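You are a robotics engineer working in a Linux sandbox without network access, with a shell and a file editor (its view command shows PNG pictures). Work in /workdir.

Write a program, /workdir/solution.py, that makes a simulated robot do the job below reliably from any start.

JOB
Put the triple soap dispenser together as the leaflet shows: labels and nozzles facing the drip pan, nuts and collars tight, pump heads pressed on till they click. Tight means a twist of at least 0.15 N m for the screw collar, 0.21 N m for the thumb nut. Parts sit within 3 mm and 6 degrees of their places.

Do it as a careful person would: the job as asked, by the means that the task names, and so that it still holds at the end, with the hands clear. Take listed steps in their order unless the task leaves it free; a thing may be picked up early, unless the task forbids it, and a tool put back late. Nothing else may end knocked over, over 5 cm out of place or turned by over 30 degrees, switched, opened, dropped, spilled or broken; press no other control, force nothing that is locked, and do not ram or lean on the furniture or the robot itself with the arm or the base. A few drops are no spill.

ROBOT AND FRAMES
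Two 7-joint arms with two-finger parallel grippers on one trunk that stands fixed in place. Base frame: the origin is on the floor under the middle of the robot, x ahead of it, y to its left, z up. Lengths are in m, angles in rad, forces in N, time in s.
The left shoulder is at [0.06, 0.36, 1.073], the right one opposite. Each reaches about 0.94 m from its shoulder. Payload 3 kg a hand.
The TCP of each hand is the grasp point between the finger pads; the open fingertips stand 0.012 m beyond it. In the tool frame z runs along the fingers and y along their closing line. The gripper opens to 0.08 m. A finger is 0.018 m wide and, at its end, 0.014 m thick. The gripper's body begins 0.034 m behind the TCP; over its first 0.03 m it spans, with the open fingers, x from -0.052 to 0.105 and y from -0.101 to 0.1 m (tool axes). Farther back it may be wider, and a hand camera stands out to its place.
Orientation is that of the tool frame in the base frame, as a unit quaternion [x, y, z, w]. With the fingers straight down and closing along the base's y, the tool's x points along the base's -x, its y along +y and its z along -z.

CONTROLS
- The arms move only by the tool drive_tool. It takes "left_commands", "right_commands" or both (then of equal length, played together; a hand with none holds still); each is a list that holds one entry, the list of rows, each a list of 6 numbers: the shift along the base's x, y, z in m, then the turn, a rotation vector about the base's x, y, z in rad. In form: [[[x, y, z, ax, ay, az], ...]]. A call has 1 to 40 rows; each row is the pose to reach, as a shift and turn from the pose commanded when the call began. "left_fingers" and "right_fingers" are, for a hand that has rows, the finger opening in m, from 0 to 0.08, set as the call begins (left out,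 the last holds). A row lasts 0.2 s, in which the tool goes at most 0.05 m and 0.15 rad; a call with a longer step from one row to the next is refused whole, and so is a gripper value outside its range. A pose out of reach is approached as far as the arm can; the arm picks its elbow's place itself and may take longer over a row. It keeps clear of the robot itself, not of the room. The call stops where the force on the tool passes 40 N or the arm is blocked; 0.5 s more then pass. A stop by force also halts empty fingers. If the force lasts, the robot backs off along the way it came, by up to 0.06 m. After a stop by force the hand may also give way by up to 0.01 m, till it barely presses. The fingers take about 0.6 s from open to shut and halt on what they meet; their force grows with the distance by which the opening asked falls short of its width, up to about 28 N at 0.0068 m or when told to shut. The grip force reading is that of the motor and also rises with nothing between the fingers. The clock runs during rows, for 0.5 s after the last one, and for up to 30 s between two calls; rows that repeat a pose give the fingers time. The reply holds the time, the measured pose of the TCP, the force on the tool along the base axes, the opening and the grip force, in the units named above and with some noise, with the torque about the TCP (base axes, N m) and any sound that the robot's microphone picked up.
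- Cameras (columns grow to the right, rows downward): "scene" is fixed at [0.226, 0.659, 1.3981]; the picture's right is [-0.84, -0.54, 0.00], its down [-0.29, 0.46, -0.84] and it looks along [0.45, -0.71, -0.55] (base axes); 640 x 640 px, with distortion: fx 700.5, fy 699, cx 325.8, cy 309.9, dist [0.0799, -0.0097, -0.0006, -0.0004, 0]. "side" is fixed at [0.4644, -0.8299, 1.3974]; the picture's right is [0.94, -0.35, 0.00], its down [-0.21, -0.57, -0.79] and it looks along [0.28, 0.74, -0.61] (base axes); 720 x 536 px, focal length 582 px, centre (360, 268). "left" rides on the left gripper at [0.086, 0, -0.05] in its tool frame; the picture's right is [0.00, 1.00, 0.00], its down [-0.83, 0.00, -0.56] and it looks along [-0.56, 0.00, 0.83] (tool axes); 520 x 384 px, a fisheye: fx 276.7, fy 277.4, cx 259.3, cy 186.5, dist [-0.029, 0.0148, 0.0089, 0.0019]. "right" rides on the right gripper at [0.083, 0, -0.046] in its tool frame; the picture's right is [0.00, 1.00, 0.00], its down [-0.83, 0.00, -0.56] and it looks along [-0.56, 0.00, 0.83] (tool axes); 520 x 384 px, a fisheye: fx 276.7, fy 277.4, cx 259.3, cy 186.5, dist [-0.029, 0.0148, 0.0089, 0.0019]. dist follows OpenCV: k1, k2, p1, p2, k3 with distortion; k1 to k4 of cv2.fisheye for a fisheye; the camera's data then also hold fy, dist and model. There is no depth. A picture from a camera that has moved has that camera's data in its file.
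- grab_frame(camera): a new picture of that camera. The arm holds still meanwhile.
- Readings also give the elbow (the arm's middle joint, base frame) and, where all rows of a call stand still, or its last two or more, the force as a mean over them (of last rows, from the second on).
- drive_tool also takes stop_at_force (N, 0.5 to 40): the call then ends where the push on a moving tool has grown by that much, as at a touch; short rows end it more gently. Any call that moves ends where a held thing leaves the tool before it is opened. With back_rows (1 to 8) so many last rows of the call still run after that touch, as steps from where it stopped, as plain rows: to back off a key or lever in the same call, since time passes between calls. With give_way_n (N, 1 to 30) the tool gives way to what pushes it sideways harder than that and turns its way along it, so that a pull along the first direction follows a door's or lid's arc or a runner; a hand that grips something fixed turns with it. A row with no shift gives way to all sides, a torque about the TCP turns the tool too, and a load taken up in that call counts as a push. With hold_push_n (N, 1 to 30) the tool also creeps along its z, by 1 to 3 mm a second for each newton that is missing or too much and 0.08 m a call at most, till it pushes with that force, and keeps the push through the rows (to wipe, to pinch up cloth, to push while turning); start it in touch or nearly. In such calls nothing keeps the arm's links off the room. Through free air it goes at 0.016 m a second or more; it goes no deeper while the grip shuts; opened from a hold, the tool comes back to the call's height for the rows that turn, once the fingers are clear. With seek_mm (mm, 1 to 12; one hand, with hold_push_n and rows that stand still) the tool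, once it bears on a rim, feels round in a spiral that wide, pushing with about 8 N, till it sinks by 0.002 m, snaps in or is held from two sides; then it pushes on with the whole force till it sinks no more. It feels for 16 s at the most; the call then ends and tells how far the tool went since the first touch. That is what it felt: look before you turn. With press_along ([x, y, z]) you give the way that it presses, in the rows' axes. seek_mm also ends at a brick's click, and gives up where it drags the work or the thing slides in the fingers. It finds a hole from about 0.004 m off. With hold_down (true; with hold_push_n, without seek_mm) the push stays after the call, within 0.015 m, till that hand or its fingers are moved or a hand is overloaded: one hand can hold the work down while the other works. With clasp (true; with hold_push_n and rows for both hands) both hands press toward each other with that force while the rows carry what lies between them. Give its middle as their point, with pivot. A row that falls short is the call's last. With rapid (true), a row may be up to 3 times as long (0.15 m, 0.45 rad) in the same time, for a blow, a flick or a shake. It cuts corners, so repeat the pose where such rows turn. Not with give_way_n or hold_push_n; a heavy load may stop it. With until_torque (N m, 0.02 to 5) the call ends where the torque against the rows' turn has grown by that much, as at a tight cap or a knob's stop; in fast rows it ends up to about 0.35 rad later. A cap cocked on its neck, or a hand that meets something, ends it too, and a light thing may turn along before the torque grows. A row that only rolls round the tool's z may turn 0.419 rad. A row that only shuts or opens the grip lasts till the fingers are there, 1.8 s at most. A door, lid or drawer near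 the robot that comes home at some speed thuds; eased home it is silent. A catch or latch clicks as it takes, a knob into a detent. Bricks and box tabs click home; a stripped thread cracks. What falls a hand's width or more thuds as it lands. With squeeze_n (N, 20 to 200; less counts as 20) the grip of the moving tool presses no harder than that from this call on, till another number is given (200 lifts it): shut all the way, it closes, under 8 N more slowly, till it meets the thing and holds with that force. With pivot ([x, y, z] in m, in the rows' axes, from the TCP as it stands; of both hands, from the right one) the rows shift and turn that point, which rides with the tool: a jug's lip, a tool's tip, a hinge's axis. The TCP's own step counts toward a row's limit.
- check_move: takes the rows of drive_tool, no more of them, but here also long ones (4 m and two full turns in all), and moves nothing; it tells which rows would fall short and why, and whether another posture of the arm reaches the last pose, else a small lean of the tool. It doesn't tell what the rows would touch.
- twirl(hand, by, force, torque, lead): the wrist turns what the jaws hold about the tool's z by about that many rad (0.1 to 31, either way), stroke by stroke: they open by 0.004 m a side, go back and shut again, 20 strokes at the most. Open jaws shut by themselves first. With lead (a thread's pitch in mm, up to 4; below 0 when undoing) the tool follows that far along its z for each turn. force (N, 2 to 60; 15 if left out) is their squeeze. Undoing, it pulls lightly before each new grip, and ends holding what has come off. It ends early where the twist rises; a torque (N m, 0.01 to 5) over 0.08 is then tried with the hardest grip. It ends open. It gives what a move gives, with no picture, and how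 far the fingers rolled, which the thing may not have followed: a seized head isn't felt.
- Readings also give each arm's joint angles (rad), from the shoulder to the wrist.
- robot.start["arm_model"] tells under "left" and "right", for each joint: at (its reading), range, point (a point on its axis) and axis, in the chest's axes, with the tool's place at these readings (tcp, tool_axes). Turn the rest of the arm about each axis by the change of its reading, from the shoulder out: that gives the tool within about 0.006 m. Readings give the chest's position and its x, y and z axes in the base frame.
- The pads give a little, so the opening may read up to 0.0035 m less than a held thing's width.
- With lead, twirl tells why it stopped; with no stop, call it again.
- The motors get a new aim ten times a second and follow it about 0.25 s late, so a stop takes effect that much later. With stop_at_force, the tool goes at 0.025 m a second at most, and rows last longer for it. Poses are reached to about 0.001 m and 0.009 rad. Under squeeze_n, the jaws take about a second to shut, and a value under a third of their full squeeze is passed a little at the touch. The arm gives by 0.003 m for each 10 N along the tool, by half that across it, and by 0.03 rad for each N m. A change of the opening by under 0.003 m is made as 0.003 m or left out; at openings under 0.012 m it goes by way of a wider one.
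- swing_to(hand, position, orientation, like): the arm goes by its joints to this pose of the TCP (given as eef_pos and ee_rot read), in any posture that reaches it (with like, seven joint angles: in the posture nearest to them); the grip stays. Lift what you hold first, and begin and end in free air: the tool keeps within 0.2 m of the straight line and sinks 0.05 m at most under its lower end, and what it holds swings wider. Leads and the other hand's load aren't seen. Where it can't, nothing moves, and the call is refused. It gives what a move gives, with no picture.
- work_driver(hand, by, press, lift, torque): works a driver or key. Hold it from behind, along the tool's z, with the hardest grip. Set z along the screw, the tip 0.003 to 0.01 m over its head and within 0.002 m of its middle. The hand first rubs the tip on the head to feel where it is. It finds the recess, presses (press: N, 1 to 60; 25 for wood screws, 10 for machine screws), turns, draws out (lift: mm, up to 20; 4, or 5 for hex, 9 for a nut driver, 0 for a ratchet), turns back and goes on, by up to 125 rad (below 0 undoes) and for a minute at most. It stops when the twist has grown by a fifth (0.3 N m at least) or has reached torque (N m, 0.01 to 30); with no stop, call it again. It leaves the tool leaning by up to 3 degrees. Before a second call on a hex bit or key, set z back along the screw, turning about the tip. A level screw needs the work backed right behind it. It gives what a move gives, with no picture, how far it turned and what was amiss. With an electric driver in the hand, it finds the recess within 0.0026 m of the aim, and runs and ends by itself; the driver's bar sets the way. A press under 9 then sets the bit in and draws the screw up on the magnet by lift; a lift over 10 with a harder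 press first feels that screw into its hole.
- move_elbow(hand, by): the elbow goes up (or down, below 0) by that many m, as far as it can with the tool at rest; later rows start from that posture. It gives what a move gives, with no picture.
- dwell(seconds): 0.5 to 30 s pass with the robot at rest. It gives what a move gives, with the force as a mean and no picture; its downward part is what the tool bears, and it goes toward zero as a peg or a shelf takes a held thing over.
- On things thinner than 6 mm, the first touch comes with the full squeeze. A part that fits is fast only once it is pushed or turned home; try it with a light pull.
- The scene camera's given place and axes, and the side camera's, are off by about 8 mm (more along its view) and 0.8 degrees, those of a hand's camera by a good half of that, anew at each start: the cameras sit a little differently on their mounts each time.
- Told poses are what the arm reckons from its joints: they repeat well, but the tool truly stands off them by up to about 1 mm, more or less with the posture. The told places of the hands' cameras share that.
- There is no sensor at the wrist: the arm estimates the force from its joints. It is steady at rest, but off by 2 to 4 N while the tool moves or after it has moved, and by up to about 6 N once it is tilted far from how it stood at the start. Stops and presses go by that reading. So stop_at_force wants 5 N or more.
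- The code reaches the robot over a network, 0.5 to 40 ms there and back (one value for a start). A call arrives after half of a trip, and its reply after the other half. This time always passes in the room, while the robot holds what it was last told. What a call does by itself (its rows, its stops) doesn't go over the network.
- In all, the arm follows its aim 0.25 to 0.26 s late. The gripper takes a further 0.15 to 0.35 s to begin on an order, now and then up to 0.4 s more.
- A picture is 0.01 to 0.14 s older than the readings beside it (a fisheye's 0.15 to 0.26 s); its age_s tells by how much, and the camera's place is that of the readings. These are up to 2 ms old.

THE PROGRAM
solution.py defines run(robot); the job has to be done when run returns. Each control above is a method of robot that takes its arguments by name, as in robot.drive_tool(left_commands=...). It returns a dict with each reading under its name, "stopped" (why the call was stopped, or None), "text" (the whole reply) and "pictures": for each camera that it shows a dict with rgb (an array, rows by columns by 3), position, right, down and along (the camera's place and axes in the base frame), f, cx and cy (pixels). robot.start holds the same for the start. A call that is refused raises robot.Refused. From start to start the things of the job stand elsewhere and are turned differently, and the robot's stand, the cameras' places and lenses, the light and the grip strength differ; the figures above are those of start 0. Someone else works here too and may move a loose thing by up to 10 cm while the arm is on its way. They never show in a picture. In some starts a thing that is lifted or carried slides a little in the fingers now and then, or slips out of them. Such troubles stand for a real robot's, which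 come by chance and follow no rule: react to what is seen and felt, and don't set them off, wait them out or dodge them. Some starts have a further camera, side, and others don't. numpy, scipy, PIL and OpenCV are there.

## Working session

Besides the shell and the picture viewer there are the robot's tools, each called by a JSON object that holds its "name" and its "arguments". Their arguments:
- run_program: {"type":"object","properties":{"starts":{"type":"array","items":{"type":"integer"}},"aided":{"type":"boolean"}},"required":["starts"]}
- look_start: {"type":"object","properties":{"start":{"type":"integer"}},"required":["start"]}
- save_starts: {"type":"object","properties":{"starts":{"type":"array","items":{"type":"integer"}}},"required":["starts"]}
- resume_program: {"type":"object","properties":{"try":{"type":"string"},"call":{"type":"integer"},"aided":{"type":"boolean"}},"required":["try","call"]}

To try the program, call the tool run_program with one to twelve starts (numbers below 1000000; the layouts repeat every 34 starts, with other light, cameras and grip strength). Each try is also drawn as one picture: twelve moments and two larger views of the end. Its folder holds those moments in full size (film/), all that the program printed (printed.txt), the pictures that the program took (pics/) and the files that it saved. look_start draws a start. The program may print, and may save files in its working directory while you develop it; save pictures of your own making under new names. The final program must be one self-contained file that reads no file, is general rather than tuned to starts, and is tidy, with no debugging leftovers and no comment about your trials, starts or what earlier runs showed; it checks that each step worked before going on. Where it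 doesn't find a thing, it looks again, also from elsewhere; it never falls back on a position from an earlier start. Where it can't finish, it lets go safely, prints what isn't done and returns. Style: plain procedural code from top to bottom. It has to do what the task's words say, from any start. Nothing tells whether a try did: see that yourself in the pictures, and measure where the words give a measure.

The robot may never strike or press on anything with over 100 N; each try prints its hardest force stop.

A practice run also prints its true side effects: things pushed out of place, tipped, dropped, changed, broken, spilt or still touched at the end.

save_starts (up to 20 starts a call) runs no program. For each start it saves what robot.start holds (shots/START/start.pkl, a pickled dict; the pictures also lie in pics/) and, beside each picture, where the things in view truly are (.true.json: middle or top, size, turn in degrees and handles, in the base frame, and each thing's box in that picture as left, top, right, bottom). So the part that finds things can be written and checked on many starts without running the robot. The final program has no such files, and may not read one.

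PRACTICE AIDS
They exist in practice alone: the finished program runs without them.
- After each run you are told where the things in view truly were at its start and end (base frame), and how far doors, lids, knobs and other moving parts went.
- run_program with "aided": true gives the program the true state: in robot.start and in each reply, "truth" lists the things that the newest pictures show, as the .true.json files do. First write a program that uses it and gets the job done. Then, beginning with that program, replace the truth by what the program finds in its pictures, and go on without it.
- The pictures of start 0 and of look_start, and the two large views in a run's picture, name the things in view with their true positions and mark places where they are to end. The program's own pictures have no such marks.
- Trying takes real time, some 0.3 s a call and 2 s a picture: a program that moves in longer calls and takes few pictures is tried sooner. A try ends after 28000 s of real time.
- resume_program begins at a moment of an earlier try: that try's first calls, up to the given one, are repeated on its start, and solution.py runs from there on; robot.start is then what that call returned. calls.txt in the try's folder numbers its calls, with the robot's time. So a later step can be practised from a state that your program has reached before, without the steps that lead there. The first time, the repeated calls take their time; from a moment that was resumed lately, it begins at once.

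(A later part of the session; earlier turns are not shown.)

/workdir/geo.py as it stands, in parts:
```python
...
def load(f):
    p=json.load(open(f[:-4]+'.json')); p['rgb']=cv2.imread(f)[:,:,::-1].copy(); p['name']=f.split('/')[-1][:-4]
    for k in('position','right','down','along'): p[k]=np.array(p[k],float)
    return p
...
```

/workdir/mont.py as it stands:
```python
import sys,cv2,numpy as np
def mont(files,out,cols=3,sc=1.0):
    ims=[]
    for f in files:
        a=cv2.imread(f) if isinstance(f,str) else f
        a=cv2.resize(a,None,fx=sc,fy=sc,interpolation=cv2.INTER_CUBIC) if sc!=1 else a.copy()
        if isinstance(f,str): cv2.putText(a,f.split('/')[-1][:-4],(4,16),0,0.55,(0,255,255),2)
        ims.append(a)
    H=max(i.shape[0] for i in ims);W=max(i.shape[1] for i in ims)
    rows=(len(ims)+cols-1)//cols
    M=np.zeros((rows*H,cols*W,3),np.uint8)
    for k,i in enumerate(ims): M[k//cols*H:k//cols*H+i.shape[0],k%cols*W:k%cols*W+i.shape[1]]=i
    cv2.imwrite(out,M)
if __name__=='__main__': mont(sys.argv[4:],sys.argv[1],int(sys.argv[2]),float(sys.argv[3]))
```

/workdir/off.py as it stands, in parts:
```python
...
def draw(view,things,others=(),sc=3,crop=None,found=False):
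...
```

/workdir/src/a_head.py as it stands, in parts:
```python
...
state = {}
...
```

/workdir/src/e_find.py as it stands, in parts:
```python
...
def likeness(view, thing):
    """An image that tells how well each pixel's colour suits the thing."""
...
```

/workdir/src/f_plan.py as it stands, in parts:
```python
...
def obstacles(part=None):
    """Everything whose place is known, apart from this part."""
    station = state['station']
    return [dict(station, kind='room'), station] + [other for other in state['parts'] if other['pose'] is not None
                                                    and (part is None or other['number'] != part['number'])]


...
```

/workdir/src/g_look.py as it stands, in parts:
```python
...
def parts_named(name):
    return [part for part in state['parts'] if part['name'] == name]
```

```bash
cd /workdir; cat src/f_plan.py
```

```text
# ---------------------------------------------------------------- keeping clear

HAND_SKIN = surface_points(HAND_SOLIDS, 0.008)
WRIST_SKIN = 0.06 * unit(surface_points(np.array([box(1, 1, 1)]), 0.5))
NEAR = 0.02


@functools.cache
def finger_skin(width):
    return surface_points(finger_solids(width), 0.004)


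def room_around(points, things):
    """The distance of each point from the nearest thing, up to NEAR."""
    room = np.full(len(points), NEAR)
    low, high = points.min(0) - NEAR, points.max(0) + NEAR
    for thing in things:
        solids, place = SHAPES[thing['kind']]['solids'], thing['pose']
        centres, halves = apply(place, solids[:, :3]), solids[:, 3:6] @ abs(place[:3, :3].T)
        near = ((centres + halves > low) & (centres - halves < high)).all(1)
        for solid, centre, half in zip(solids[near], centres[near], halves[near]):
            close = np.flatnonzero(abs(points[:, 2] - centre[2]) < half[2] + NEAR)
            close = close[(abs(points[close, :2] - centre[:2]) < half[:2] + NEAR).all(1)]
            if len(close):
                local = (points[close] - place[:3, 3]) @ place[:3, :3]
                room[close] = np.minimum(room[close], distance_to(solid[None], local))
    return room


def tightness(hand, tool, width, things, load=None):
    """From 0, where the hand and its load have plenty of room, to 1 and more, where they would touch something."""
    fingers = apply(tool, finger_skin(round(width, 3)))
    body = np.vstack([apply(tool, HAND_SKIN), wrist_point(hand, tool) + WRIST_SKIN])
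    room = room_around(np.vstack([fingers, body] + ([] if load is None else [apply(tool, load)])), things)
    fingers, body, carried = np.split(room, [len(fingers), len(fingers) + len(body)])
    return max(0, (0.006 - fingers.min()) / 0.005, (0.016 - body.min()) / 0.014, (0.006 - carried.min(initial=1)) / 0.005)


def is_clear(hand, poses, width, things, load=None, limit=1.0):
    return all(tightness(hand, tool, width, things, load) < limit for tool in poses)


def along_line(tool, shift):
    count = int(np.ceil(np.linalg.norm(shift) / 0.012))
    return [shifted(tool, shift * (i + 1) / count) for i in range(count)]


def way_out(hand, tool, width, things, load=None, length=0.06):
    """A pose with free air above it to which the hand can draw back from this one, or None."""
    for direction in (-tool[:3, 2], UP, unit(UP - tool[:3, 2]))[0 if load is None else 1:] + (-tool[:3, 2],):
        poses = along_line(tool, length * direction)
        if in_reach(hand, poses[-1]) and is_clear(hand, poses + along_line(poses[-1], 0.07 * UP), width, things, load):
            return poses[-1]
    return None


def drawn_in(hand, tool):
    """The pose, moved toward the shoulder as far as the arm needs."""
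    for _ in range(60):
        if stretch(hand, tool) < LONGEST_STRETCH - 0.008:
            break
        tool = shifted(tool, 0.004 * unit((SHOULDER[hand] - tool[:3, 3]) * (1, 1, 0)))
    return tool


def raised(hand, tool, height):
    return drawn_in(hand, shifted(tool, (height - tool[2, 3]) * UP)) if height > tool[2, 3] else tool


def route(hand, start, end, width, things, load=None):
    """The corners of a way from start to end that passes over everything with room to spare."""
    height = min(start[2, 3], end[2, 3]) if load is not None else TABLE_HEIGHT + 0.18
    while height < 1.2:
        corners = [raised(hand, tool, height) for tool in (start, end)]
        if is_clear(hand, corners[:1] + between(hand, *corners, 0.012, 0.07), width, things, load, 0.01):
            break
        height += 0.02
    return [raised(hand, tool, height + 0.015) for tool in (start, end)] + [end]


# ---------------------------------------------------------------- ways to grip

ROUND = ('nut', 'collar', 'pump')


def grips_at(point, width, yaws, leans, cost=0.0, backs=(0,), spare=0.014):
    """Grips on a part in its own frame; the fingers lean about the line along which they close."""
    return [dict(tool=pose(point, downward(*np.radians([yaw, lean]))) @ pose((0, 0, -back)), width=width,
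                 open=min(0.08, max(0.018, width + spare)), release=max(0.013, width + 0.008), cost=cost + 40 * back)
            for yaw in yaws for lean in leans for back in backs]


def make_grips():
    around, both = range(0, 360, 15), (0, 12, -12, 24, -24, 35, -35)
    steep = (45, -45, 57, -57)
    grips = {
        'flask': grips_at((0, 0, 0.1085), 0.0255, around, both)
        + grips_at((0, 0, 0.1075), 0.0255, around, steep + (80, -80), 0.3, (0, 0.005))
        + grips_at((0, 0, 0.082), 0.048, range(0, 360, 90), steep, backs=(0.008, 0.014))
        + [grip for z in (0.02, 0.045, 0.07)
           for grip in grips_at((0, 0, z), 0.048, range(0, 360, 90), (90, -90, 110, -110), 6 * abs(z - 0.045), (0.008,))],
        'pump': grips_at((0, 0, 0.0165), 0.0135, around, both + steep, backs=(0, 0.004)),
        'collar': grips_at((0, 0, 0.015), 0.0353, around, both + steep, backs=(0, 0.003)),
        'nut': grips_at((0, 0, 0.015), 0.0273, around, both + steep, backs=(0, 0.003)),
        'head': grips_at((0, 0, 0.015), 0.0233, [a + b for a in (0, 180) for b in (0, 15, -15, 28, -28)], both + steep, backs=(0, 0.003))
        + grips_at((-0.02, 0, 0.015), 0.0628, (90, 270), both + steep, 0.1, (0, 0.003))
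        + [grip for x in (-0.026, -0.04) for grip in grips_at((x, 0, 0.019), 0.0084, (0, 180), both + steep, 0.4)],
        'grate': grips_at((0, 0, 0.028), 0.0052, (90, 270), both),
        'pan': [grip for x in (-0.0235, 0.0235) for y in (0, 0.025, -0.025)
                for grip in grips_at((x, y, 0.019), 0.0023, (90, 270), both[:5], 8 * abs(y), spare=0.02)],
        'bar': [grip for y in (0, 0.035, -0.035) for grip in grips_at((0, y, 0.006), 0.0438, (90, 270), both, 3 * abs(y), (0, 0.007))]
        + [{**grip, 'in holes': True} for y in (0.035, -0.035)
           for grip in grips_at((0, y, 0.008), 0.0406, (0, 180), (0, 12, -12, -18, -23, -26), 0.3, spare=0.0154)]}
    for kind in ('collar', 'nut', 'head'):
        grips[kind] += [dict(grip, open=grip['width'] + 0.006, release=grip['width'] + 0.006, cost=grip['cost'] + 0.4) for grip in grips[kind]]
    for kind in ('flask', 'pump', 'collar', 'nut', 'head', 'grate'):
        grips[kind] = [grip for grip in grips[kind] if distance_to(
            SHAPES[kind]['solids'], apply(grip['tool'], np.vstack([finger_skin(grip['release']), HAND_SKIN[HAND_SKIN[:, 2] > -0.05]]))).min() > 0.001]
    return grips


GRIPS = make_grips()


def strain(hand, tools):
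    """How awkward poses are for the arm: the lean, and the nearness to its limits. Infinite out of reach."""
    lean = np.arccos(np.clip(-tools[..., 2, 2], -1, 1))
    cost = lean + 10 * np.maximum(0, stretch(hand, tools) - 0.685) + 0.3 * np.maximum(0, abs(wrist_roll(hand, tools)) - 2)
    return np.where(in_reach(hand, tools) & (lean < 1.05), cost, np.inf)


def plan_grip(hand, tool, grip, part, things, pull):
    """How to reach a grip and lift the part out with it, or None if something is in the way."""
    tight = tightness(hand, tool, grip['open'], things)
    if tight >= 1:
        return None
    lifted = shifted(tool, pull * UP)
    load = apply(np.linalg.inv(grip['tool']), SKIN[part['kind']])
    if not in_reach(hand, lifted) or not is_clear(hand, along_line(tool, pull * UP), grip['width'], things):
        return None
    hover, out = way_out(hand, tool, grip['open'], things), way_out(hand, lifted, grip['width'], things, load, 0.024)
    return None if hover is None or out is None else dict(tool=tool, hover=hover, lifted=lifted, out=out, cost=0.5 * tight)


def obstacles(part=None):
    """Everything whose place is known, apart from this part."""
    station = state['station']
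    return [dict(station, kind='room'), station] + [other for other in state['parts'] if other['pose'] is not None
                                                    and (part is None or other['number'] != part['number'])]


def free_height(part):
    """How far the part has to rise to come free of what is around it."""
    skin, things = apply(part['pose'], SKIN[part['kind']]), obstacles(part)
    return next((height for height in np.arange(0.008, 0.13, 0.002) if room_around(skin + height * UP, things).min() > 0.0035), 0.13)


def grip_strains(kind, places):
    """The strain for each hand, each of the part's places and each grip; poses that have failed count extra."""
    tools = np.array(places)[:, None] @ np.array([grip['tool'] for grip in GRIPS[kind]])
    costs = np.array([strain(hand, tools) for hand in HANDS])
    for hand, failed in state['setbacks']:
        nearness = np.linalg.norm((tools - failed)[..., :3, :] * (1, 1, 1, 25), axis=(-2, -1))
        costs[HANDS.index(hand)] += 0.5 * np.maximum(0, 1 - nearness)
    return costs


def plan_transfer(part, goals, known, budget=3.0):
    """The best hand and grip for taking a part to one of the goals, or None. Known keeps the grips looked into so far."""
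    things, grips = obstacles(part), GRIPS[part['kind']]
    costs = (grip_strains(part['kind'], [part['pose']]) + grip_strains(part['kind'], [goal['pose'] for goal in goals])
             + [grip['cost'] for grip in grips] + [[goal['cost']] for goal in goals])

    def look_into(hand, place, grip):
        tool = place @ grip['tool']
        key = hand, grip['open'], (tool.round(4) + 0).tobytes()
        if key not in known:
            rise = known.setdefault(place[:3, 2:].round(4).tobytes(), [])
            rise[:] = rise or [free_height(dict(part, pose=place))]
            known[key] = plan_grip(hand, tool, grip, part, things, rise[0])
        return known[key]

    best = dict(cost=budget)
    for h, g, i in zip(*np.unravel_index(np.argsort(costs, axis=None), costs.shape)):
        hand, goal, grip, cost = HANDS[h], goals[g], grips[i], costs[h, g, i]
        if cost > best['cost'] - 0.1:
            break
        pick = (goal['spare'] or 'in holes' not in grip) and look_into(hand, part['pose'], grip)
        place = pick and cost + pick['cost'] < best['cost'] and look_into(hand, goal['pose'], dict(grip, open=grip['release']))
        if place and cost + pick['cost'] + place['cost'] < best['cost']:
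            best = dict(cost=cost + pick['cost'] + place['cost'], part=part, hand=hand, grip=grip, goal=goal, pick=pick, place=place)
    return best if 'hand' in best else None


def spare_places(part):
    """Free places where the part can be set down, upright or as it lies, to be gripped anew."""
    kind, station = part['kind'], state['station']['pose']
    if kind == 'bar':
        return [station @ pose((-0.173, -0.099, 0.01), turn(UP, yaw)) for yaw in (0, np.pi)]
    rotations = [] if kind == 'pump' else [np.eye(3)]
    if part['pose'][2, 2] < 0.7:
        rotations.append(part['pose'][:3, :3])
    spots = [*itertools.product([-0.15], np.arange(-0.13, 0.34, 0.035)), *itertools.product((-0.07, 0.0), (0.22, 0.27, 0.32)),
             *itertools.product((-0.15, -0.08), (-0.46, 0.46))]
    things, places = obstacles(part)[1:], []
    for rotation, (x, y), yaw in itertools.product(rotations, spots, range(0, 360, 180 if kind in ('pan', 'grate') else 45)):
        place = station @ pose((x, y, 0), turn(UP, np.radians(yaw)) @ rotation) @ pose(-SHAPES[kind]['solids'][0, :3])
        skin = apply(place, SKIN[kind])
        ground = ground_height(skin)
        lift = (ground[0] - skin[:, 2].min()) * UP
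        if np.ptp(ground) == 0 and room_around(skin[::3] + lift, things).min() > 0.008:
            places.append(shifted(place, lift))
    return places


def plan_detour(part, goals, known, budget):
    """The first of the transfers that take a part to one of the goals by way of spare places, or None."""
    kind = part['kind']
    places = [place for place in spare_places(part) if gap(place, part['pose'])[0] > 0.01 or gap(place, part['pose'])[1] > 0.5]
    if not places:
        return None
    if part['pose'][2, 2] < 0.7:
        goals = goals + [dict(pose=place, spare=True, cost=1.2) for place in places if place[2, 2] > 0.7]
    last = grip_strains(kind, [goal['pose'] for goal in goals]) + [[goal['cost']] for goal in goals]
    least = (grip_strains(kind, places) + last.min(1, keepdims=True)).min((0, 2))
    stops = [dict(pose=place, spare=True, cost=cost + 0.3 * gap(place, goals[0]['pose'])[0]) for place, cost in zip(places, least)]
    best = None
    for _ in range(8):
        plan = plan_transfer(part, stops, known, best['cost'] if best else budget)
        if plan is None:
            break
        onward = plan_transfer(dict(part, pose=plan['goal']['pose']), goals, known, 4)
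        plan['cost'] += (onward['cost'] if onward else 4) - plan['goal']['cost']
        plan['goal']['cost'] = np.inf
        if plan['cost'] < (best['cost'] if best else budget):
            best = plan
    return best


def plan_move(part, goals):
    """How to take the part to one of the goals, directly or by a detour. None if there is no way."""
    known = {}
    direct = plan_transfer(part, goals, known)
    detour = (direct is None or direct['cost'] > 1.5) and plan_detour(part, goals, known, direct['cost'] - 0.7 if direct else 8)
    return dict(detour, cost=detour['cost'] + 0.7) if detour else direct


def goals_at(kind, support, offset):
    """The poses, all equally right, in which a part sits at that offset from its support."""
    step = 15 if kind in ROUND else 360 if kind in ('flask', 'head') else 180
    level = state['station']['pose'][:3, :3]
    return [dict(pose=pose(support['pose'][:3, 3] + level @ offset, level @ turn(UP, np.radians(yaw))), spare=False, cost=0)
            for yaw in range(0, 360, step)]
```

```bash
cd /workdir; cat src/g_look.py src/z_main.py src/zz_dev.py; cat mk.sh off.py
```

```text
# ---------------------------------------------------------------- getting about and looking

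class Mishap(Exception):
    """A step did not go as planned; the hand is free to try something else."""


PARKED = {hand: pose((0.45, 0.5 * SIDE[hand], 1.08), downward()) for hand in HANDS}

# Places of the hand for the first pictures, in the station's x and y, and its height, yaw and lean.
SURVEY = {'left': [(-0.125, 0.03, 0.23, 0, 0), (-0.045, 0.1, 0.23, -1.57, 0), (-0.045, 0.38, 0.27, -1.57, 0),
                   (-0.005, 0.3, 0.27, -3.14, 0), (-0.125, 0.32, 0.27, 0, -0.2), (-0.065, 0.2, 0.27, 1.27, 0)],
          'right': [(-0.125, -0.03, 0.23, 0, 0), (-0.045, -0.1, 0.23, 1.57, 0), (-0.045, -0.35, 0.23, 1.57, 0),
                    (-0.005, -0.25, 0.25, 3.14, 0), (-0.125, -0.32, 0.25, 0, -0.2), (-0.065, -0.15, 0.25, -1.27, 0)]}


def look(hand):
    call('dwell', seconds=0.5)
    picture = state['robot'].grab_frame(camera=hand)['pictures'][hand]
    return make_view(hand, picture, tool_pose(hand), opening(hand))


def shift_world(change):
    """Moves the station and all that is known to lie around it."""
    for thing in obstacles()[1:]:
        thing['pose'] = change @ thing['pose']


def use(hand):
    """Parks the other hand and takes on this arm's reckoning of where things are."""
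    other = state['hand']
    if other != hand:
        travel(other, PARKED[other])
        shift_world(pose(state['bias'][hand] - state['bias'][other]))
        state['hand'] = hand


def travel(hand, target, fingers=None, part=None, load=None):
    """Takes the hand, and the part that it may hold, over everything to the target."""
    use(hand)
    width = max(opening(hand), fingers or 0)
    for corner in route(hand, tool_pose(hand), target, width, obstacles(part), load):
        distance, angle = gap(state['aim'][hand], corner)
        if distance > 0.002 or angle > 0.02 or corner is target:
            stopped = move(hand, corner, step=0.045 if part is None else 0.03, fingers=fingers)
            if stopped:
                raise Mishap(stopped)
    distance, angle = gap(tool_pose(hand), target)
    if distance > 0.005 or angle > 0.05:
        state['setbacks'].append((hand, target))
        raise Mishap('the arm fell short')


def viewpoints(point, things, toward=None):
    """Hand poses from which the camera has a clear sight of the point, the easiest first."""
    found = []
    for hand, yaw, height, ahead in itertools.product(HANDS, np.radians(range(0, 360, 30)), (0.11, 0.16, 0.21), (0, -0.06, 0.05)):
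        rotation = downward(yaw)
        tool = drawn_in(hand, pose(point + height * UP + ahead * rotation[:, 0], rotation))
        sight = apply(tool, CAMERA) - point
        across, down = abs(sight @ rotation[:, 1]), np.arctan2(sight @ rotation[:, 0], sight[2])
        if in_reach(hand, tool) and across < 0.1 and 0.15 < down < 0.85 and (toward is None or unit(sight) @ toward > 0.35):
            hidden = any(hidden_by(SHAPES[t['kind']]['solids'], *apply(np.linalg.inv(t['pose']), np.array([[point]]))[:1],
                                   apply(np.linalg.inv(t['pose']), point + sight))[0] for t in things[1:])
            found.append((strain(hand, tool) + 3 * np.linalg.norm(sight) + 5 * across + hidden + 0.3 * (hand != state['hand']), hand, tool, unit(sight)))
    return sorted(found, key=lambda entry: entry[0])


CAMERA = np.array([0.085, 0, -0.048])


def look_around(point, part, count, toward=None):
    """Pictures of a place from different sides, all with one hand's camera."""
    things, views, sights = obstacles(part), [], []
    choices = viewpoints(point, things, toward)
    while len(views) < count and choices:
        choices.sort(key=lambda entry: entry[0] + sum(2 * max(0, entry[3] @ sight - 0.6) / 0.4 for sight in sights))
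        _, hand, tool, sight = choices.pop(0)
        if tightness(hand, tool, 0.08, obstacles()) == 0 and tool[2, 3] > TABLE_HEIGHT + 0.15:
            before = state['station']['pose'][:3, 3].copy()
            use(hand)
            travel(hand, shifted(tool, state['station']['pose'][:3, 3] - before), fingers=0.08)
            views.append(look(hand))
            sights.append(sight)
            choices = [entry for entry in choices if entry[1] == hand]
    return views


def survey(hand):
    """Pictures of this hand's side of the table."""
    views = []
    for x, y, z, yaw, lean in SURVEY[hand]:
        use(hand)
        target = drawn_in(hand, state['station']['pose'] @ pose((x, y, z), downward(yaw, lean)))
        move(hand, raised(hand, tool_pose(hand), min(target[2, 3], TABLE_HEIGHT + 0.24)), target, fingers=0.08)
        views.append(look(hand))
    return views


def refit_station(views, held=None):
    """Follows small shifts of the station, and the arm's own small errors."""
    station = dict(state['station'])
    others = [thing for thing in obstacles(held)[2:]] + ([held] if held else [])
    share = fit(station, views, others, (0.003, 0.003, 0.0003, 0.0001, 0.0001, 0.006), (5, 3, 2, 1.5))
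    note('station', share, 1000 * (station['pose'] - state['station']['pose'])[:3, 3])  # DEV
    if share > 0.3:
        shift_world(station['pose'] @ np.linalg.inv(state['station']['pose']))
    return share


def place_found(part, views):
    """Searches the pictures for the part and notes where it is. Tells whether it was there."""
    found = search(part, views, obstacles(part)[1:])
    note('search', part['name'], found['score'], against_truth(found))  # DEV
    if found['score'] < 0.3:
        return False
    part.update(pose=found['pose'], score=found['score'])
    if part['kind'] == 'flask':
        forget_label(part)
        read_label(part, views)
    return True


def locate(part):
    """Looks for a part that is not where it was thought to be: close by first, then all over the table."""
    last, part['pose'] = part['last seen'], None
    if last is not None:
        point = np.r_[last[:2], TABLE_HEIGHT + 0.06]
        views = look_around(point, part, 3)
        if views:
            refit_station(views)
            if place_found(part, views):
                return
    for hand in sorted(HANDS, key=lambda hand: hand != state['hand']):
        views = survey(hand)
        refit_station(views)
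        if place_found(part, views):
            return
    raise Mishap('the %s is nowhere to be seen' % part['name'])


def look_for_label(flask):
    """Looks at the faces of the flask that have not been seen, until it is clear which has the label."""
    for _ in range(2):
        unseen = [flask['pose'][:3, :3] @ turn(UP, face * np.pi / 2)[:, 0] for face in np.flatnonzero(flask['sureness'] == 0)]
        for inward in unseen:
            if not label_is_known(flask) and inward[2] < 0.5:
                read_label(flask, look_around(middle(flask) - 0.024 * inward, flask, 1, -inward))


def touch_plate(hand):
    """Feels the height of the base plate, which pictures from above cannot tell, and sets the camera's mount by it."""
    use(hand)
    station, things = state['station']['pose'], obstacles()
    tools = [station @ pose((-0.062, y, 0.034), downward(yaw)) for y in np.arange(-0.12, 0.13, 0.02) for yaw in np.radians(range(0, 360, 90))]
    tool = min(tools, key=lambda tool: strain(hand, tool) + 3 * tightness(hand, shifted(tool, -0.004 * UP), 0, things))
    travel(hand, shifted(tool, 0.05 * UP), fingers=0)
    move(hand, shifted(tool, 0.004 * UP), step=0.02, stop_at_force=8)
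    for _ in range(3):
        stopped = move(hand, shifted(tool, -0.022 * UP), step=0.002, stop_at_force=6)
        error = tool_pose(hand)[2, 3] - FINGERTIP - (station[2, 3] + 2 * PLATE[5])
        note('touch', hand, error, stopped, state['readings'][hand + '_ft_force'])  # DEV
        if stopped and abs(error) < 0.01:
            state['mount'][hand][:3] -= error * np.array([0, -0.559, 0.829])
            state['bias'][hand] += error * UP
            shift_world(pose(error * UP))
            break
    move(hand, shifted(tool, 0.05 * UP), step=0.02)


FINGERTIP = 0.0125


def get_bearings():
    """Finds the station, calibrates both cameras and finds the parts."""
    move('right', PARKED['right'], fingers=0.08)
    for hand in HANDS:
        use(hand)
        views = []
        for y in (0.1, -0.1, 0.25):
            move(hand, pose((0.55, y * SIDE[hand], 1.08), downward()), fingers=0.08)
            views.append(look(hand))
            learn_mat_colour(views[-1])
            share, station = find_station(views)
            note('first', share, station['pose'][:3, 3])  # DEV
            if share > 0.3:
                break
        else:
            raise Mishap('the base is nowhere to be seen')
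        state['station'] = state['station'] or station
        views += survey(hand)
        state['mount'][hand] = calibrate_by_features(views)
        share, station = find_station(views[:3])
        share = fit(station, views, [], (0.003, 0.003, 0.003, 0.001, 0.001, 0.01), with_mount=True)
        station['pose'] = pose(station['pose'][:3, 3], levelling(station['pose'][:3, :3])[0] @ station['pose'][:3, :3])
        note('calibrated', share, station['pose'][:3, 3], state['mount'][hand])  # DEV
        if hand != HANDS[0]:
            state['bias'][hand] = station['pose'][:3, 3] - state['station']['pose'][:3, 3]
        shift_world(station['pose'] @ np.linalg.inv(state['station']['pose']))
        if hand == HANDS[0]:
            for pump, hole in zip(parts_named('pump'), RACK_HOLES):
                pump['pose'] = station['pose'] @ pose(hole)
        for part in state['parts']:
            if part['pose'] is None and part['side'] == hand:
                place_found(part, views)
    for hand in HANDS[::-1]:
        touch_plate(hand)


def parts_named(name):
    return [part for part in state['parts'] if part['name'] == name]


# ---------------------------------------------------------------- the job

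def assemble():
    get_bearings()
    station = state['station']
    pan = install('pan', station, (-0.062, 0, 0.012))
    install('grate', pan, (0, 0, 0.004))
    bring_bar_forward()
    flasks = [install(name, station, (0, y, 0.012)) for name, y in reversed(POCKETS.items())]
    install('bar', station, (0, 0, 0.104))
    for y in POSTS:
        tighten(install('nut', station, (0, y, 0.1175)), 0.3, 1.25)
    pumps = [install('pump', flask, (0, 0, 0.116)) for flask in reversed(flasks)]
    for pump in reversed(pumps):
        tighten(install('collar', pump, (0, 0, -0.0065)), 0.22, 3)
    for pump in pumps:
        press_home(install('head', pump, (0, 0, 0.024)))


def run(robot):
    names = [*POCKETS, 'bar', 'pan', *['collar'] * 3, *['pump'] * 3, 'grate', *['head'] * 3, *['nut'] * 2]
    parts = [{'number': number, 'name': name, 'kind': 'flask' if name in POCKETS else name, 'pose': None, 'last seen': None,
              'seated': False, 'side': 'left' if number < 8 else 'right'} for number, name in enumerate(names)]
    state.update({'robot': robot, 'readings': dict(robot.start), 'aim': {}, 'free moves': {}, 'hand': 'left', 'retreat': [],
                  'mount': {hand: np.zeros(6) for hand in HANDS}, 'bias': {hand: np.zeros(3) for hand in HANDS},
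                  'mat colour': {}, 'station': None, 'parts': parts, 'setbacks': [], 'random': np.random.default_rng(0)})
    for hand in HANDS:
        forget_aim(hand)
    try:
        assemble()
    except Mishap as mishap:
        print('Not done:', mishap)
    travel(state['hand'], PARKED[state['hand']])


# ---- DEV
import time as _time, pickle as _pickle, traceback as _tb
_log = []
_NAME = {'pan': 'drip pan', 'grate': 'drip grate', 'bar': 'lock bar', 'nut': 'thumb nut', 'pump': 'dip tube pump', 'collar': 'screw collar', 'head': 'pump head'}
_MID = {'flask': (0, 0, .058), 'pump': (0, 0, -.035), 'bar': (0, 0, .003), 'pan': (0, 0, .009), 'grate': (0, 0, .014), 'collar': (0, 0, .0085), 'head': (-.02, 0, .01), 'nut': (0, 0, .0085)}
_D = {'n': 0, 'truth': [], 'views': []}
def _f(a):
    if isinstance(a, (float, np.floating)): return '%.4g' % a if abs(a) < .1 else '%.2f' % a
    if isinstance(a, (np.ndarray, list)):
        a = np.array(a, float).ravel(); return '[' + ' '.join(('%.4f' if abs(a).max() < .05 else '%.3f' if abs(a).max() <= 1.1 and len(a) != 3 else '%.1f' if abs(a).max() > 1.1 else '%.3f') % x for x in a) + ']'
    return str(a)
def note(*a):
    line = '%d t%.0f ' % (_D['n'], state['readings']['t']) + ' '.join(map(_f, a))
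    with open('log.txt', 'a') as f: f.write(line + '\n')
    if a[0] == 'MISHAP': print(line[:110])
def against_truth(p):
    T = [t for t in _D['truth'] if t['name'] == _NAME.get(p['name'], p['name'] + ' flask')]
    if not T: return ''
    c = apply(p['pose'], np.array(_MID[p['kind']])); t = min(T, key=lambda t: np.linalg.norm(c - t['centre']))
    yaw = (np.degrees(np.arctan2(p['pose'][1, 0], p['pose'][0, 0])) - t['yaw'] - 90 + 180) % 360 - 180
    return 'TRUTH(err %s tilt %.0f/%d%s)' % (_f(1000 * (c - t['centre']) + 1e-9).replace('000', ''), np.degrees(np.arccos(min(1, p['pose'][2, 2]))), t['tilt'], '' if p['kind'] in ROUND else ' dyaw %.0f' % yaw)
class _Spy:
    def __init__(s, r): s.r = r; s.start = r.start; s.Refused = r.Refused
    def __getattr__(s, k):
        def f(**kw):
            r = getattr(s.r, k)(**kw); _D['n'] += 1
            if r.get('truth'): _D['truth'] = r['truth']['things'] if isinstance(r['truth'], dict) else r['truth']
            if 'heard' in r.get('text', ''): note('HEARD', k, r['text'][r['text'].index('heard'):][:60].replace('\n', ' '))
            if r.get('stopped') and 'changed by as much' not in r['stopped']: note('STOP', k, r['stopped'])
            return r
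        return f
_look = look
def look(hand):
    v = _look(hand)
    _D['views'].append(dict(n=_D['n'], view={k: v[k] for k in v if k not in ('rgb', 'smooth')}, truth=_D['truth'], state=_pickle.dumps({k: state[k] for k in state if k not in ('robot', 'readings')})))
    return v
_run = run
def run(robot):
    t0 = _time.time()
    try: _run(_Spy(robot))
    except Exception: print(_tb.format_exc()[-900:]); note('CRASH', _tb.format_exc())
    _pickle.dump(_D['views'], open('views.pkl', 'wb'))
    print('seated', sum(p['seated'] for p in state['parts']), 'calls', _D['n'], 'real %.0f' % (_time.time() - t0))
#!/bin/sh
cd /workdir
if [ "$1" = final ]; then cat src/[a-z]_*.py | grep -v '# DEV$' > solution.py
else cat src/[a-z]_*.py src/zz_dev.py $1 > solution.py; fi
python -c "import solution" && wc -l solution.py
import glob,json,os,pickle,time,sys
src=''.join(open(f).read() for f in sorted(glob.glob('/workdir/src/[a-y]_*.py')))
exec(compile(src,'src','exec'))
np.set_printoptions(suppress=True,linewidth=200,precision=4)
CAM={'left':np.array([.086,0,-.05]),'right':np.array([.083,0,-.046])}
RC=np.array([[0,1,0],[-.829,0,-.559],[-.559,0,.829]]).T
def loadview(f,width=.08):
    p=json.load(open(f[:-4]+'.json')); p['rgb']=cv2.imread(f)[:,:,::-1].copy(); h=f[:-4].split('_')[-1]
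    v=make_view(h,p,None,width); R=v['told'][:3,:3]@RC.T; v['tool']=pose(v['told'][:3,3]-R@CAM[h],R); v['name']=f
    return v
def survey(s):
    return {h:[loadview(f) for f in sorted(glob.glob(f'runs/014_start{s}/pics/*{h}.png'))[1:]] for h in HANDS}
STARTS=[0,2,3,4,11,14,16,19,24,25,28,32]
def truth(s):
    T={}
    for f in glob.glob(f'shots/{s%34}/pics/*.true.json'):
        for t in json.load(open(f))['things']: T[(t['name'],tuple(t['centre']))]=t
    return list(T.values())
def y0of(s): return [t for t in truth(s) if t['name']=='lock bar'][0]['centre'][1]
def draw(view,things,others=(),sc=3,crop=None,found=False):
    a=cv2.resize(view['rgb'][:,:,::-1],None,fx=sc,fy=sc,interpolation=cv2.INTER_CUBIC); allp=[]
    for t in things:
        eye=camera_pose(view)[:3,3]; sp=max(.001,.008*np.linalg.norm(eye-t['pose'][:3,3]))
        S=edge_samples(t['kind'],apply(np.linalg.inv(t['pose']),eye),sp); P=apply(t['pose'],S[:,:3]); P=P[visible(view,P,[*things,*others])]
        uv=(project(view,P)+.5)*sc-.5; allp.append(uv)
        for q in uv: cv2.circle(a,(int(round(q[0])),int(round(q[1]))),1 if sc>2 else 0,(0,0,255),-1)
    if crop:
        c=allp[0].mean(0) if len(allp[0]) else (0,0); a=cv2.getRectSubPix(a,(crop,crop),(float(round(c[0])),float(round(c[1]))))
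    return a
state['mount']={h:np.zeros(6) for h in HANDS}
from mont import mont
KIND={'flask':'flask','pump':'pump','bar':'bar','pan':'pan','grate':'grate','collar':'collar','head':'head','nut':'nut'}
MID={'flask':(0,0,.058),'pump':(0,0,-.035),'bar':(0,0,.003),'pan':(0,0,.009),'grate':(0,0,.014),'collar':(0,0,.0085),'head':(-.02,0,.01),'nut':(0,0,.0085)}
def true_thing(t,dy=np.zeros(3)):
    k=t['name'].split()[-1]; R=turn(UP,np.radians(t['yaw']+90))
    return dict(kind=k,name=t['name'].replace(' flask','') if k=='flask' else k,pose=pose(np.array(t['centre'])-R@MID[k]+dy,R),tilt=t['tilt'])
def setup(s):
    C=pickle.load(open('v/cal2.pkl','rb'))
    for h in HANDS: state['mount'][h]=C[s,h][1]
    return {h:dict(kind='station',pose=C[s,h][2]) for h in HANDS}
```

```bash
cd /workdir; cat src/h_act.py
```

```text
# ---------------------------------------------------------------- handling parts

def set_fingers(hand, width):
    return move(hand, *[state['aim'][hand]] * 5, fingers=width)


def confirm(part, view, spread=0.003):
    """Refits a part in a picture from close by. Raises a mishap if it isn't where it was."""
    others = obstacles(part)[1:]
    trial = dict(part)
    tilt = 0.05 if part['kind'] == 'head' else 0.005
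    share = fit(trial, [view], others, (spread, spread, 0.0006, tilt, tilt, 0.05), (8, 5, 3, 2))
    colour = coloured_share(trial, [view], others)
    note('confirm', part['name'], share, colour, 1000 * (middle(trial) - middle(part)), against_truth(trial))  # DEV
    if share < 0.2 or colour < 0.5:
        part['pose'] = None
        raise Mishap('the %s is not where it was' % part['name'])
    part['pose'] = trial['pose']
    if part['kind'] == 'flask':
        before = part['pose']
        read_label(part, [view])
        if gap(before, part['pose'])[1] > 0.1:
            raise Mishap('the label is on another side')


def reach_for(hand, part, grip, way):
    """Brings the open fingers around a part, looking at it on the way."""
    back = way['hover'][:3, 3] - way['tool'][:3, 3]
    before = state['station']['pose'][:3, 3].copy()
    use(hand)
    travel(hand, shifted(way['hover'], state['station']['pose'][:3, 3] - before), fingers=grip['open'])
    part['last seen'] = middle(part)
    confirm(part, look(hand))
    tool = grip_pose(hand, part, grip, way['tool'])
    state['retreat'] = [shifted(tool, back)]
    move(hand, shifted(tool, 0.9 * back), step=0.02)
    stopped = move(hand, tool, step=0.02, stop_at_force=8)
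    if stopped and gap(tool_pose(hand), tool)[0] > 0.002:
        state['setbacks'].append((hand, tool))
        part['pose'] = None
        raise Mishap('the fingers met something: ' + stopped)
    confirm(part, look(hand), 0.0015)
    tool = grip_pose(hand, part, grip, tool)
    if gap(tool, tool_pose(hand))[0] > 0.001:
        move(hand, tool, step=0.01, stop_at_force=8)


def grip_pose(hand, part, grip, planned):
    """The hand's pose for a grip on the part as it now lies; a round part's own turn doesn't count."""
    tool = part['pose'] @ grip['tool']
    return pose(tool[:3, 3], planned[:3, :3]) if part['kind'] in ROUND else tool


def pick(plan):
    """Grips a part and lifts it free. Returns its pose in the hand."""
    hand, part, grip, way = plan['hand'], plan['part'], plan['grip'], plan['pick']
    reach_for(hand, part, grip, way)
    set_fingers(hand, 0)
    note('gripped', part['name'], opening(hand), grip['width'], state['readings'][hand + '_grip_force'], state['readings'][hand + '_ft_force'])  # DEV
    if abs(opening(hand) - grip['width']) > 0.0035 or opening(hand) < 0.001:
        state['setbacks'].append((hand, tool_pose(hand)))
        set_fingers(hand, grip['open'])
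        part['pose'] = None
        raise Mishap('the fingers did not close on the %s' % part['name'])
    tool = tool_pose(hand)
    slip = np.linalg.inv(tool) @ part['pose'] @ grip['tool']
    turned = Rotation.from_matrix(slip[:3, :3]).as_rotvec() * (0, 1, 1)
    held = nudged(np.eye(4), np.r_[slip[:3, 3] * (1, 0, 1), turned]) @ np.linalg.inv(grip['tool'])
    state['retreat'] = []
    for corner in ('lifted', 'out'):
        stopped = move(hand, shifted(tool, (way[corner] - way['tool'])[:3, 3]), step=0.015)
        if stopped:
            raise Mishap(stopped)
    return held


def refit_held(part, held, view):
    """The part's pose in the hand, from a picture of it."""
    part['pose'] = view['tool'] @ held
    frame = view['tool'].copy()
    share = fit(part, [view], [], (0.0012, 0.0008, 0.003, 0.015, 0.04, 0.04), (10, 6, 4, 2.5, 2), frame)
    fitted = np.linalg.inv(frame) @ part['pose']
    change = fitted @ np.linalg.inv(held)
    note('held', part['name'], share, 1000 * change[:3, 3], np.degrees(Rotation.from_matrix(change[:3, :3]).as_rotvec()), against_truth(part), state['readings'][view['hand'] + '_ft_force'], view['width'])  # DEV
    return fitted if share > 0.2 else held


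def put_down(plan, held, support):
    """Carries the held part to its goal and lowers it until it bears. Tells whether it went all the way."""
    hand, part, goal, way = plan['hand'], plan['part'], plan['goal'], plan['place']
    rise = (way['lifted'] - way['tool'])[2, 3]

    def tool_at(height, aside=(0, 0)):
        return shifted(support['pose'] @ plan['offset'], (*aside, height)) @ np.linalg.inv(held)

    travel(hand, shifted(tool_at(0), (way['out'] - way['tool'])[:3, 3]), part=part, load=apply(held, SKIN[part['kind']]))
    heights = [rise + 0.002] + {'pump': [0.04], 'collar': [0.014]}.get(part['kind'], []) * (not goal['spare'])
    for attempt in range(1 if goal['spare'] else 6):
        for height in heights[-1:] if attempt else heights:
            stopped = move(hand, tool_at(height), step=0.015, stop_at_force=8)
            check_hold(hand, stopped)
            view = look(hand)
            held = refit_held(part, held, view)
            refit_station([view], part)
            if support is not state['station']:
                share = fit(support, [view], obstacles(support)[1:], (0.001, 0.001, 0.0002, 0.0001, 0.0001, 0.0001), (4, 3, 2))
                note('support', share, against_truth(support))  # DEV
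            aside = 0.0012 * (attempt > 1) * np.array([np.cos(attempt * np.pi / 2), np.sin(attempt * np.pi / 2)])
            check_hold(hand, move(hand, tool_at(height, aside), step=0.01))
        stopped = move(hand, tool_at(-0.004, aside), step=0.004, stop_at_force=6)
        check_hold(hand, stopped)
        short = (tool_pose(hand) - tool_at(0))[2, 3]
        note('lowered', part['name'], attempt, 1000 * short, bool(stopped), state['readings'][hand + '_ft_force'])  # DEV
        part['pose'] = tool_pose(hand) @ held
        if goal['spare'] or short < SEAT_PLAY[part['kind']]:
            return True
        check_hold(hand, move(hand, shifted(tool_pose(hand), max(0.004, heights[-1] - short) * UP), step=0.01))
    return False


SEAT_PLAY = {'pan': 0.002, 'grate': 0.003, 'flask': 0.005, 'bar': 0.004, 'nut': 0.003, 'pump': 0.004, 'collar': 0.003, 'head': 0.003}


def check_hold(hand, stopped):
    if opening(hand) < 0.001 or 'left the tool' in (stopped or ''):
        raise Mishap('the part slipped out of the fingers')


def let_go(plan):
    hand, way = plan['hand'], plan['place']
    set_fingers(hand, plan['grip']['release'])
    move(hand, shifted(tool_pose(hand), (way['hover'] - way['tool'])[:3, 3]), step=0.015)


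def transfer(plan, support):
    """Carries out a planned transfer and looks where the part has ended."""
    hand, part = plan['hand'], plan['part']
    note('PLAN', part['name'], hand, plan['cost'], 'spare' if plan['goal']['spare'] else 'seat', plan['pick']['tool'][:3, 2:].T, plan['place']['tool'][:3, 2:].T, plan['grip']['width'])  # DEV
    if plan['goal']['spare']:
        support = state['station']
    plan['offset'] = np.linalg.inv(support['pose']) @ plan['goal']['pose']
    held = pick(plan)
    try:
        seated = put_down(plan, held, support)
    except Mishap:
        part['last seen'] = (tool_pose(hand) @ held)[:3, 3]
        raise
    let_go(plan)
    wanted = support['pose'] @ plan['offset']
    if seated:
        part['pose'] = wanted
    part['last seen'] = middle(part)
    confirm(part, look(hand), 0.002)
    distance, angle = gap(part['pose'], wanted)
    return seated and not plan['goal']['spare'] and distance < 0.004 and (angle < 0.1 or part['kind'] in (*ROUND, 'head'))


def recover(mishap, part):
    """Gets the hand clear after a mishap."""
    note('MISHAP', str(mishap))  # DEV
    hand = state['hand']
    if 'left the tool' in str(mishap) or 'slipped' in str(mishap):
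        part['pose'] = None
        part['last seen'] = tool_pose(hand)[:3, 3]
    for target in state['retreat'] or [shifted(tool_pose(hand), 0.03 * UP)]:
        move(hand, target, step=0.015)
    state['retreat'] = []


def install(name, support, offset):
    """Puts one of the loose parts of that name in its place on the support, and returns it."""
    loose = [part for part in parts_named(name) if not part['seated']]
    for _ in range(12):
        part = loose[0]
        try:
            for part in loose:
                if part['pose'] is None:
                    locate(part)
                if part['kind'] == 'flask':
                    look_for_label(part)
            plans = [plan_move(part, goals_at(part['kind'], support, offset)) for part in loose]
            if not any(plans):
                raise Mishap('no way to move the ' + name)
            plan = min(filter(None, plans), key=lambda plan: plan['cost'])
            part = plan['part']
            if transfer(plan, support):
                part['seated'] = True
                return part
        except Mishap as mishap:
            recover(mishap, part)
    raise Mishap('the %s could not be put in its place' % name)


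def bring_bar_forward():
    """The bar lies behind the base, where the flasks would shut it in."""
    bar, = parts_named('bar')
    for _ in range(8):
        try:
            if bar['pose'] is None:
                locate(bar)
            if apply(np.linalg.inv(state['station']['pose']), middle(bar))[0] < -0.1:
                return
            plan = plan_transfer(bar, [dict(pose=place, spare=True, cost=0) for place in spare_places(bar)], {}, 5)
            if plan is None:
                raise Mishap('no way to move the bar')
            transfer(plan, None)
        except Mishap as mishap:
            recover(mishap, bar)
    raise Mishap('the bar could not be brought forward')


def from_above(part, grip):
    """The hand and the way for an upright grip on a seated part."""
    things, choices = obstacles(part), []
    for hand, yaw in itertools.product(HANDS, np.radians(range(0, 360, 30))):
        tool = pose(apply(part['pose'], grip['tool'][:3, 3]), downward(yaw))
        cost = strain(hand, tool) + 0.3 * (hand != state['hand']) + 0.05 * abs(wrist_roll(hand, tool))
        choices.append((cost + tightness(hand, tool, grip['open'], things), hand, tool))
    _, hand, tool = min(choices, key=lambda choice: choice[0])
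    return hand, dict(tool=tool, hover=shifted(tool, 0.06 * UP))


def tighten(part, torque, lead):
    """Screws a nut or a collar down until it takes the torque."""
    grip = GRIPS[part['kind']][0]
    for _ in range(6):
        hand, way = from_above(part, grip)
        reach_for(hand, part, grip, way)
        start = tool_pose(hand)[2, 3]
        reply = call('twirl', hand=hand, by=min(31, 60 / lead), torque=torque, lead=lead)
        forget_aim(hand)
        sunk = start - tool_pose(hand)[2, 3]
        note('twirl', part['name'], reply['stopped'], reply.get('fingers rolled'), 1000 * sunk, reply['text'][-150:])  # DEV
        part['pose'] = shifted(part['pose'], -min(sunk, 0.006) * UP)
        move(hand, shifted(tool_pose(hand), 0.06 * UP), step=0.02)
        confirm(part, look(hand), 0.001)  # DEV
        if 'torque asked for' in (reply['stopped'] or ''):
            return
    raise Mishap('the %s did not get tight' % part['name'])


def press_home(head):
    """Presses a pump head on its stem with closed fingers until it snaps."""
    grip = dict(tool=pose((0, 0, 0.02 + FINGERTIP)), open=0)
    for force in (20, 32, 45):
        hand, way = from_above(head, grip)
        travel(hand, shifted(way['tool'], 0.03 * UP), fingers=0)
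        move(hand, shifted(way['tool'], -0.008 * UP), step=0.004, stop_at_force=6)
        start = tool_pose(hand)[2, 3]
        reply = call('drive_tool', **{hand + '_commands': [[[0.0] * 6] * 12]}, hold_push_n=min(force, 30))
        forget_aim(hand)
        note('press', 1000 * (start - way['tool'][2, 3]), 1000 * (tool_pose(hand)[2, 3] - way['tool'][2, 3]), reply['text'][-150:])  # DEV
        move(hand, shifted(tool_pose(hand), 0.07 * UP), step=0.02)
        if 'snap' in reply['text'] or 'click' in reply['text']:
            head['pose'] = shifted(head['pose'], -0.006 * UP)
            confirm(head, look(hand), 0.001)  # DEV
            return
    raise Mishap('a pump head did not click')
```

```bash
cd /workdir; ls runs/015_start22/pics | head -50 | tr '\n' ' '; cat >> off.py <<'EOF'
def runviews(run):
    V=pickle.load(open(f'runs/{run}/views.pkl','rb')); out={}
    for e in V:
        v=dict(e['view']); f=glob.glob(f"runs/{run}/pics/{e['n']:03d}_{v['hand']}.png")
        if not f: continue
        out[e['n']]=(f[0],e)
    return out
def at(run,n):
    """loads the state and the view of call n"""
    f,e=runviews(run)[n]; v={k:x for k,x in e['view'].items() if k not in('classes','tones')}
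    v['rgb']=cv2.imread(f)[:,:,::-1].copy(); v['smooth']=cv2.GaussianBlur(np.sqrt(np.asarray(v['rgb'],np.float32)+10),(0,0),.7)
    state.update(pickle.loads(e['state'])); return v,e['truth']
def note(*a): print(*a)
def against_truth(p): return ''
EOF
cat > t13.py <<'EOF'
exec(open('off.py').read())
run=sys.argv[1]; ims=[]
for n in map(int,sys.argv[2].split(',')):
    v,T=at(run,n); th=obstacles()[1:]
    ims.append(draw(v,th,sc=2))
    if len(sys.argv)>3:
        p=parts_named(sys.argv[3])[0]; ims.append(cv2.resize(np.uint8(255*np.clip(likeness(v,p),0,1))[...,None].repeat(3,2),None,fx=2,fy=2))
c=2; 
while len(ims)%c: ims.append(ims[0]*0)
a=np.vstack([np.hstack(ims[i:i+c]) for i in range(0,len(ims),c)])
cv2.imwrite('v/o.png',cv2.resize(a,None,fx=.75,fy=.75,interpolation=cv2.INTER_AREA))
EOF
python t13.py 015_start22 65,69 pan
```

```text
000_left.json 000_left.png 000_right.json 000_right.png 000_scene.json 000_scene.png 000_side.json 000_side.png 004_left.json 004_left.png 008_left.json 008_left.png 012_left.json 012_left.png 015_left.json 015_left.png 019_left.json 019_left.png 024_left.json 024_left.png 028_left.json 028_left.png 035_right.json 035_right.png 038_right.json 038_right.png 042_right.json 042_right.png 045_right.json 045_right.png 049_right.json 049_right.png 054_right.json 054_right.png 058_right.json 058_right.png 081_left.json 081_left.png 086_left.json 086_left.png 093_left.json 093_left.png 100_left.json 100_left.png 105_left.json 105_left.png 111_left.json 111_left.png 115_left.json 115_left.png Traceback (most recent call last):
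  File "/workdir/t13.py", line 4, in <module>
    v,T=at(run,n); th=obstacles()[1:]
        ~~^^^^^^^
  File "<string>", line 50, in at
KeyError: 65
```

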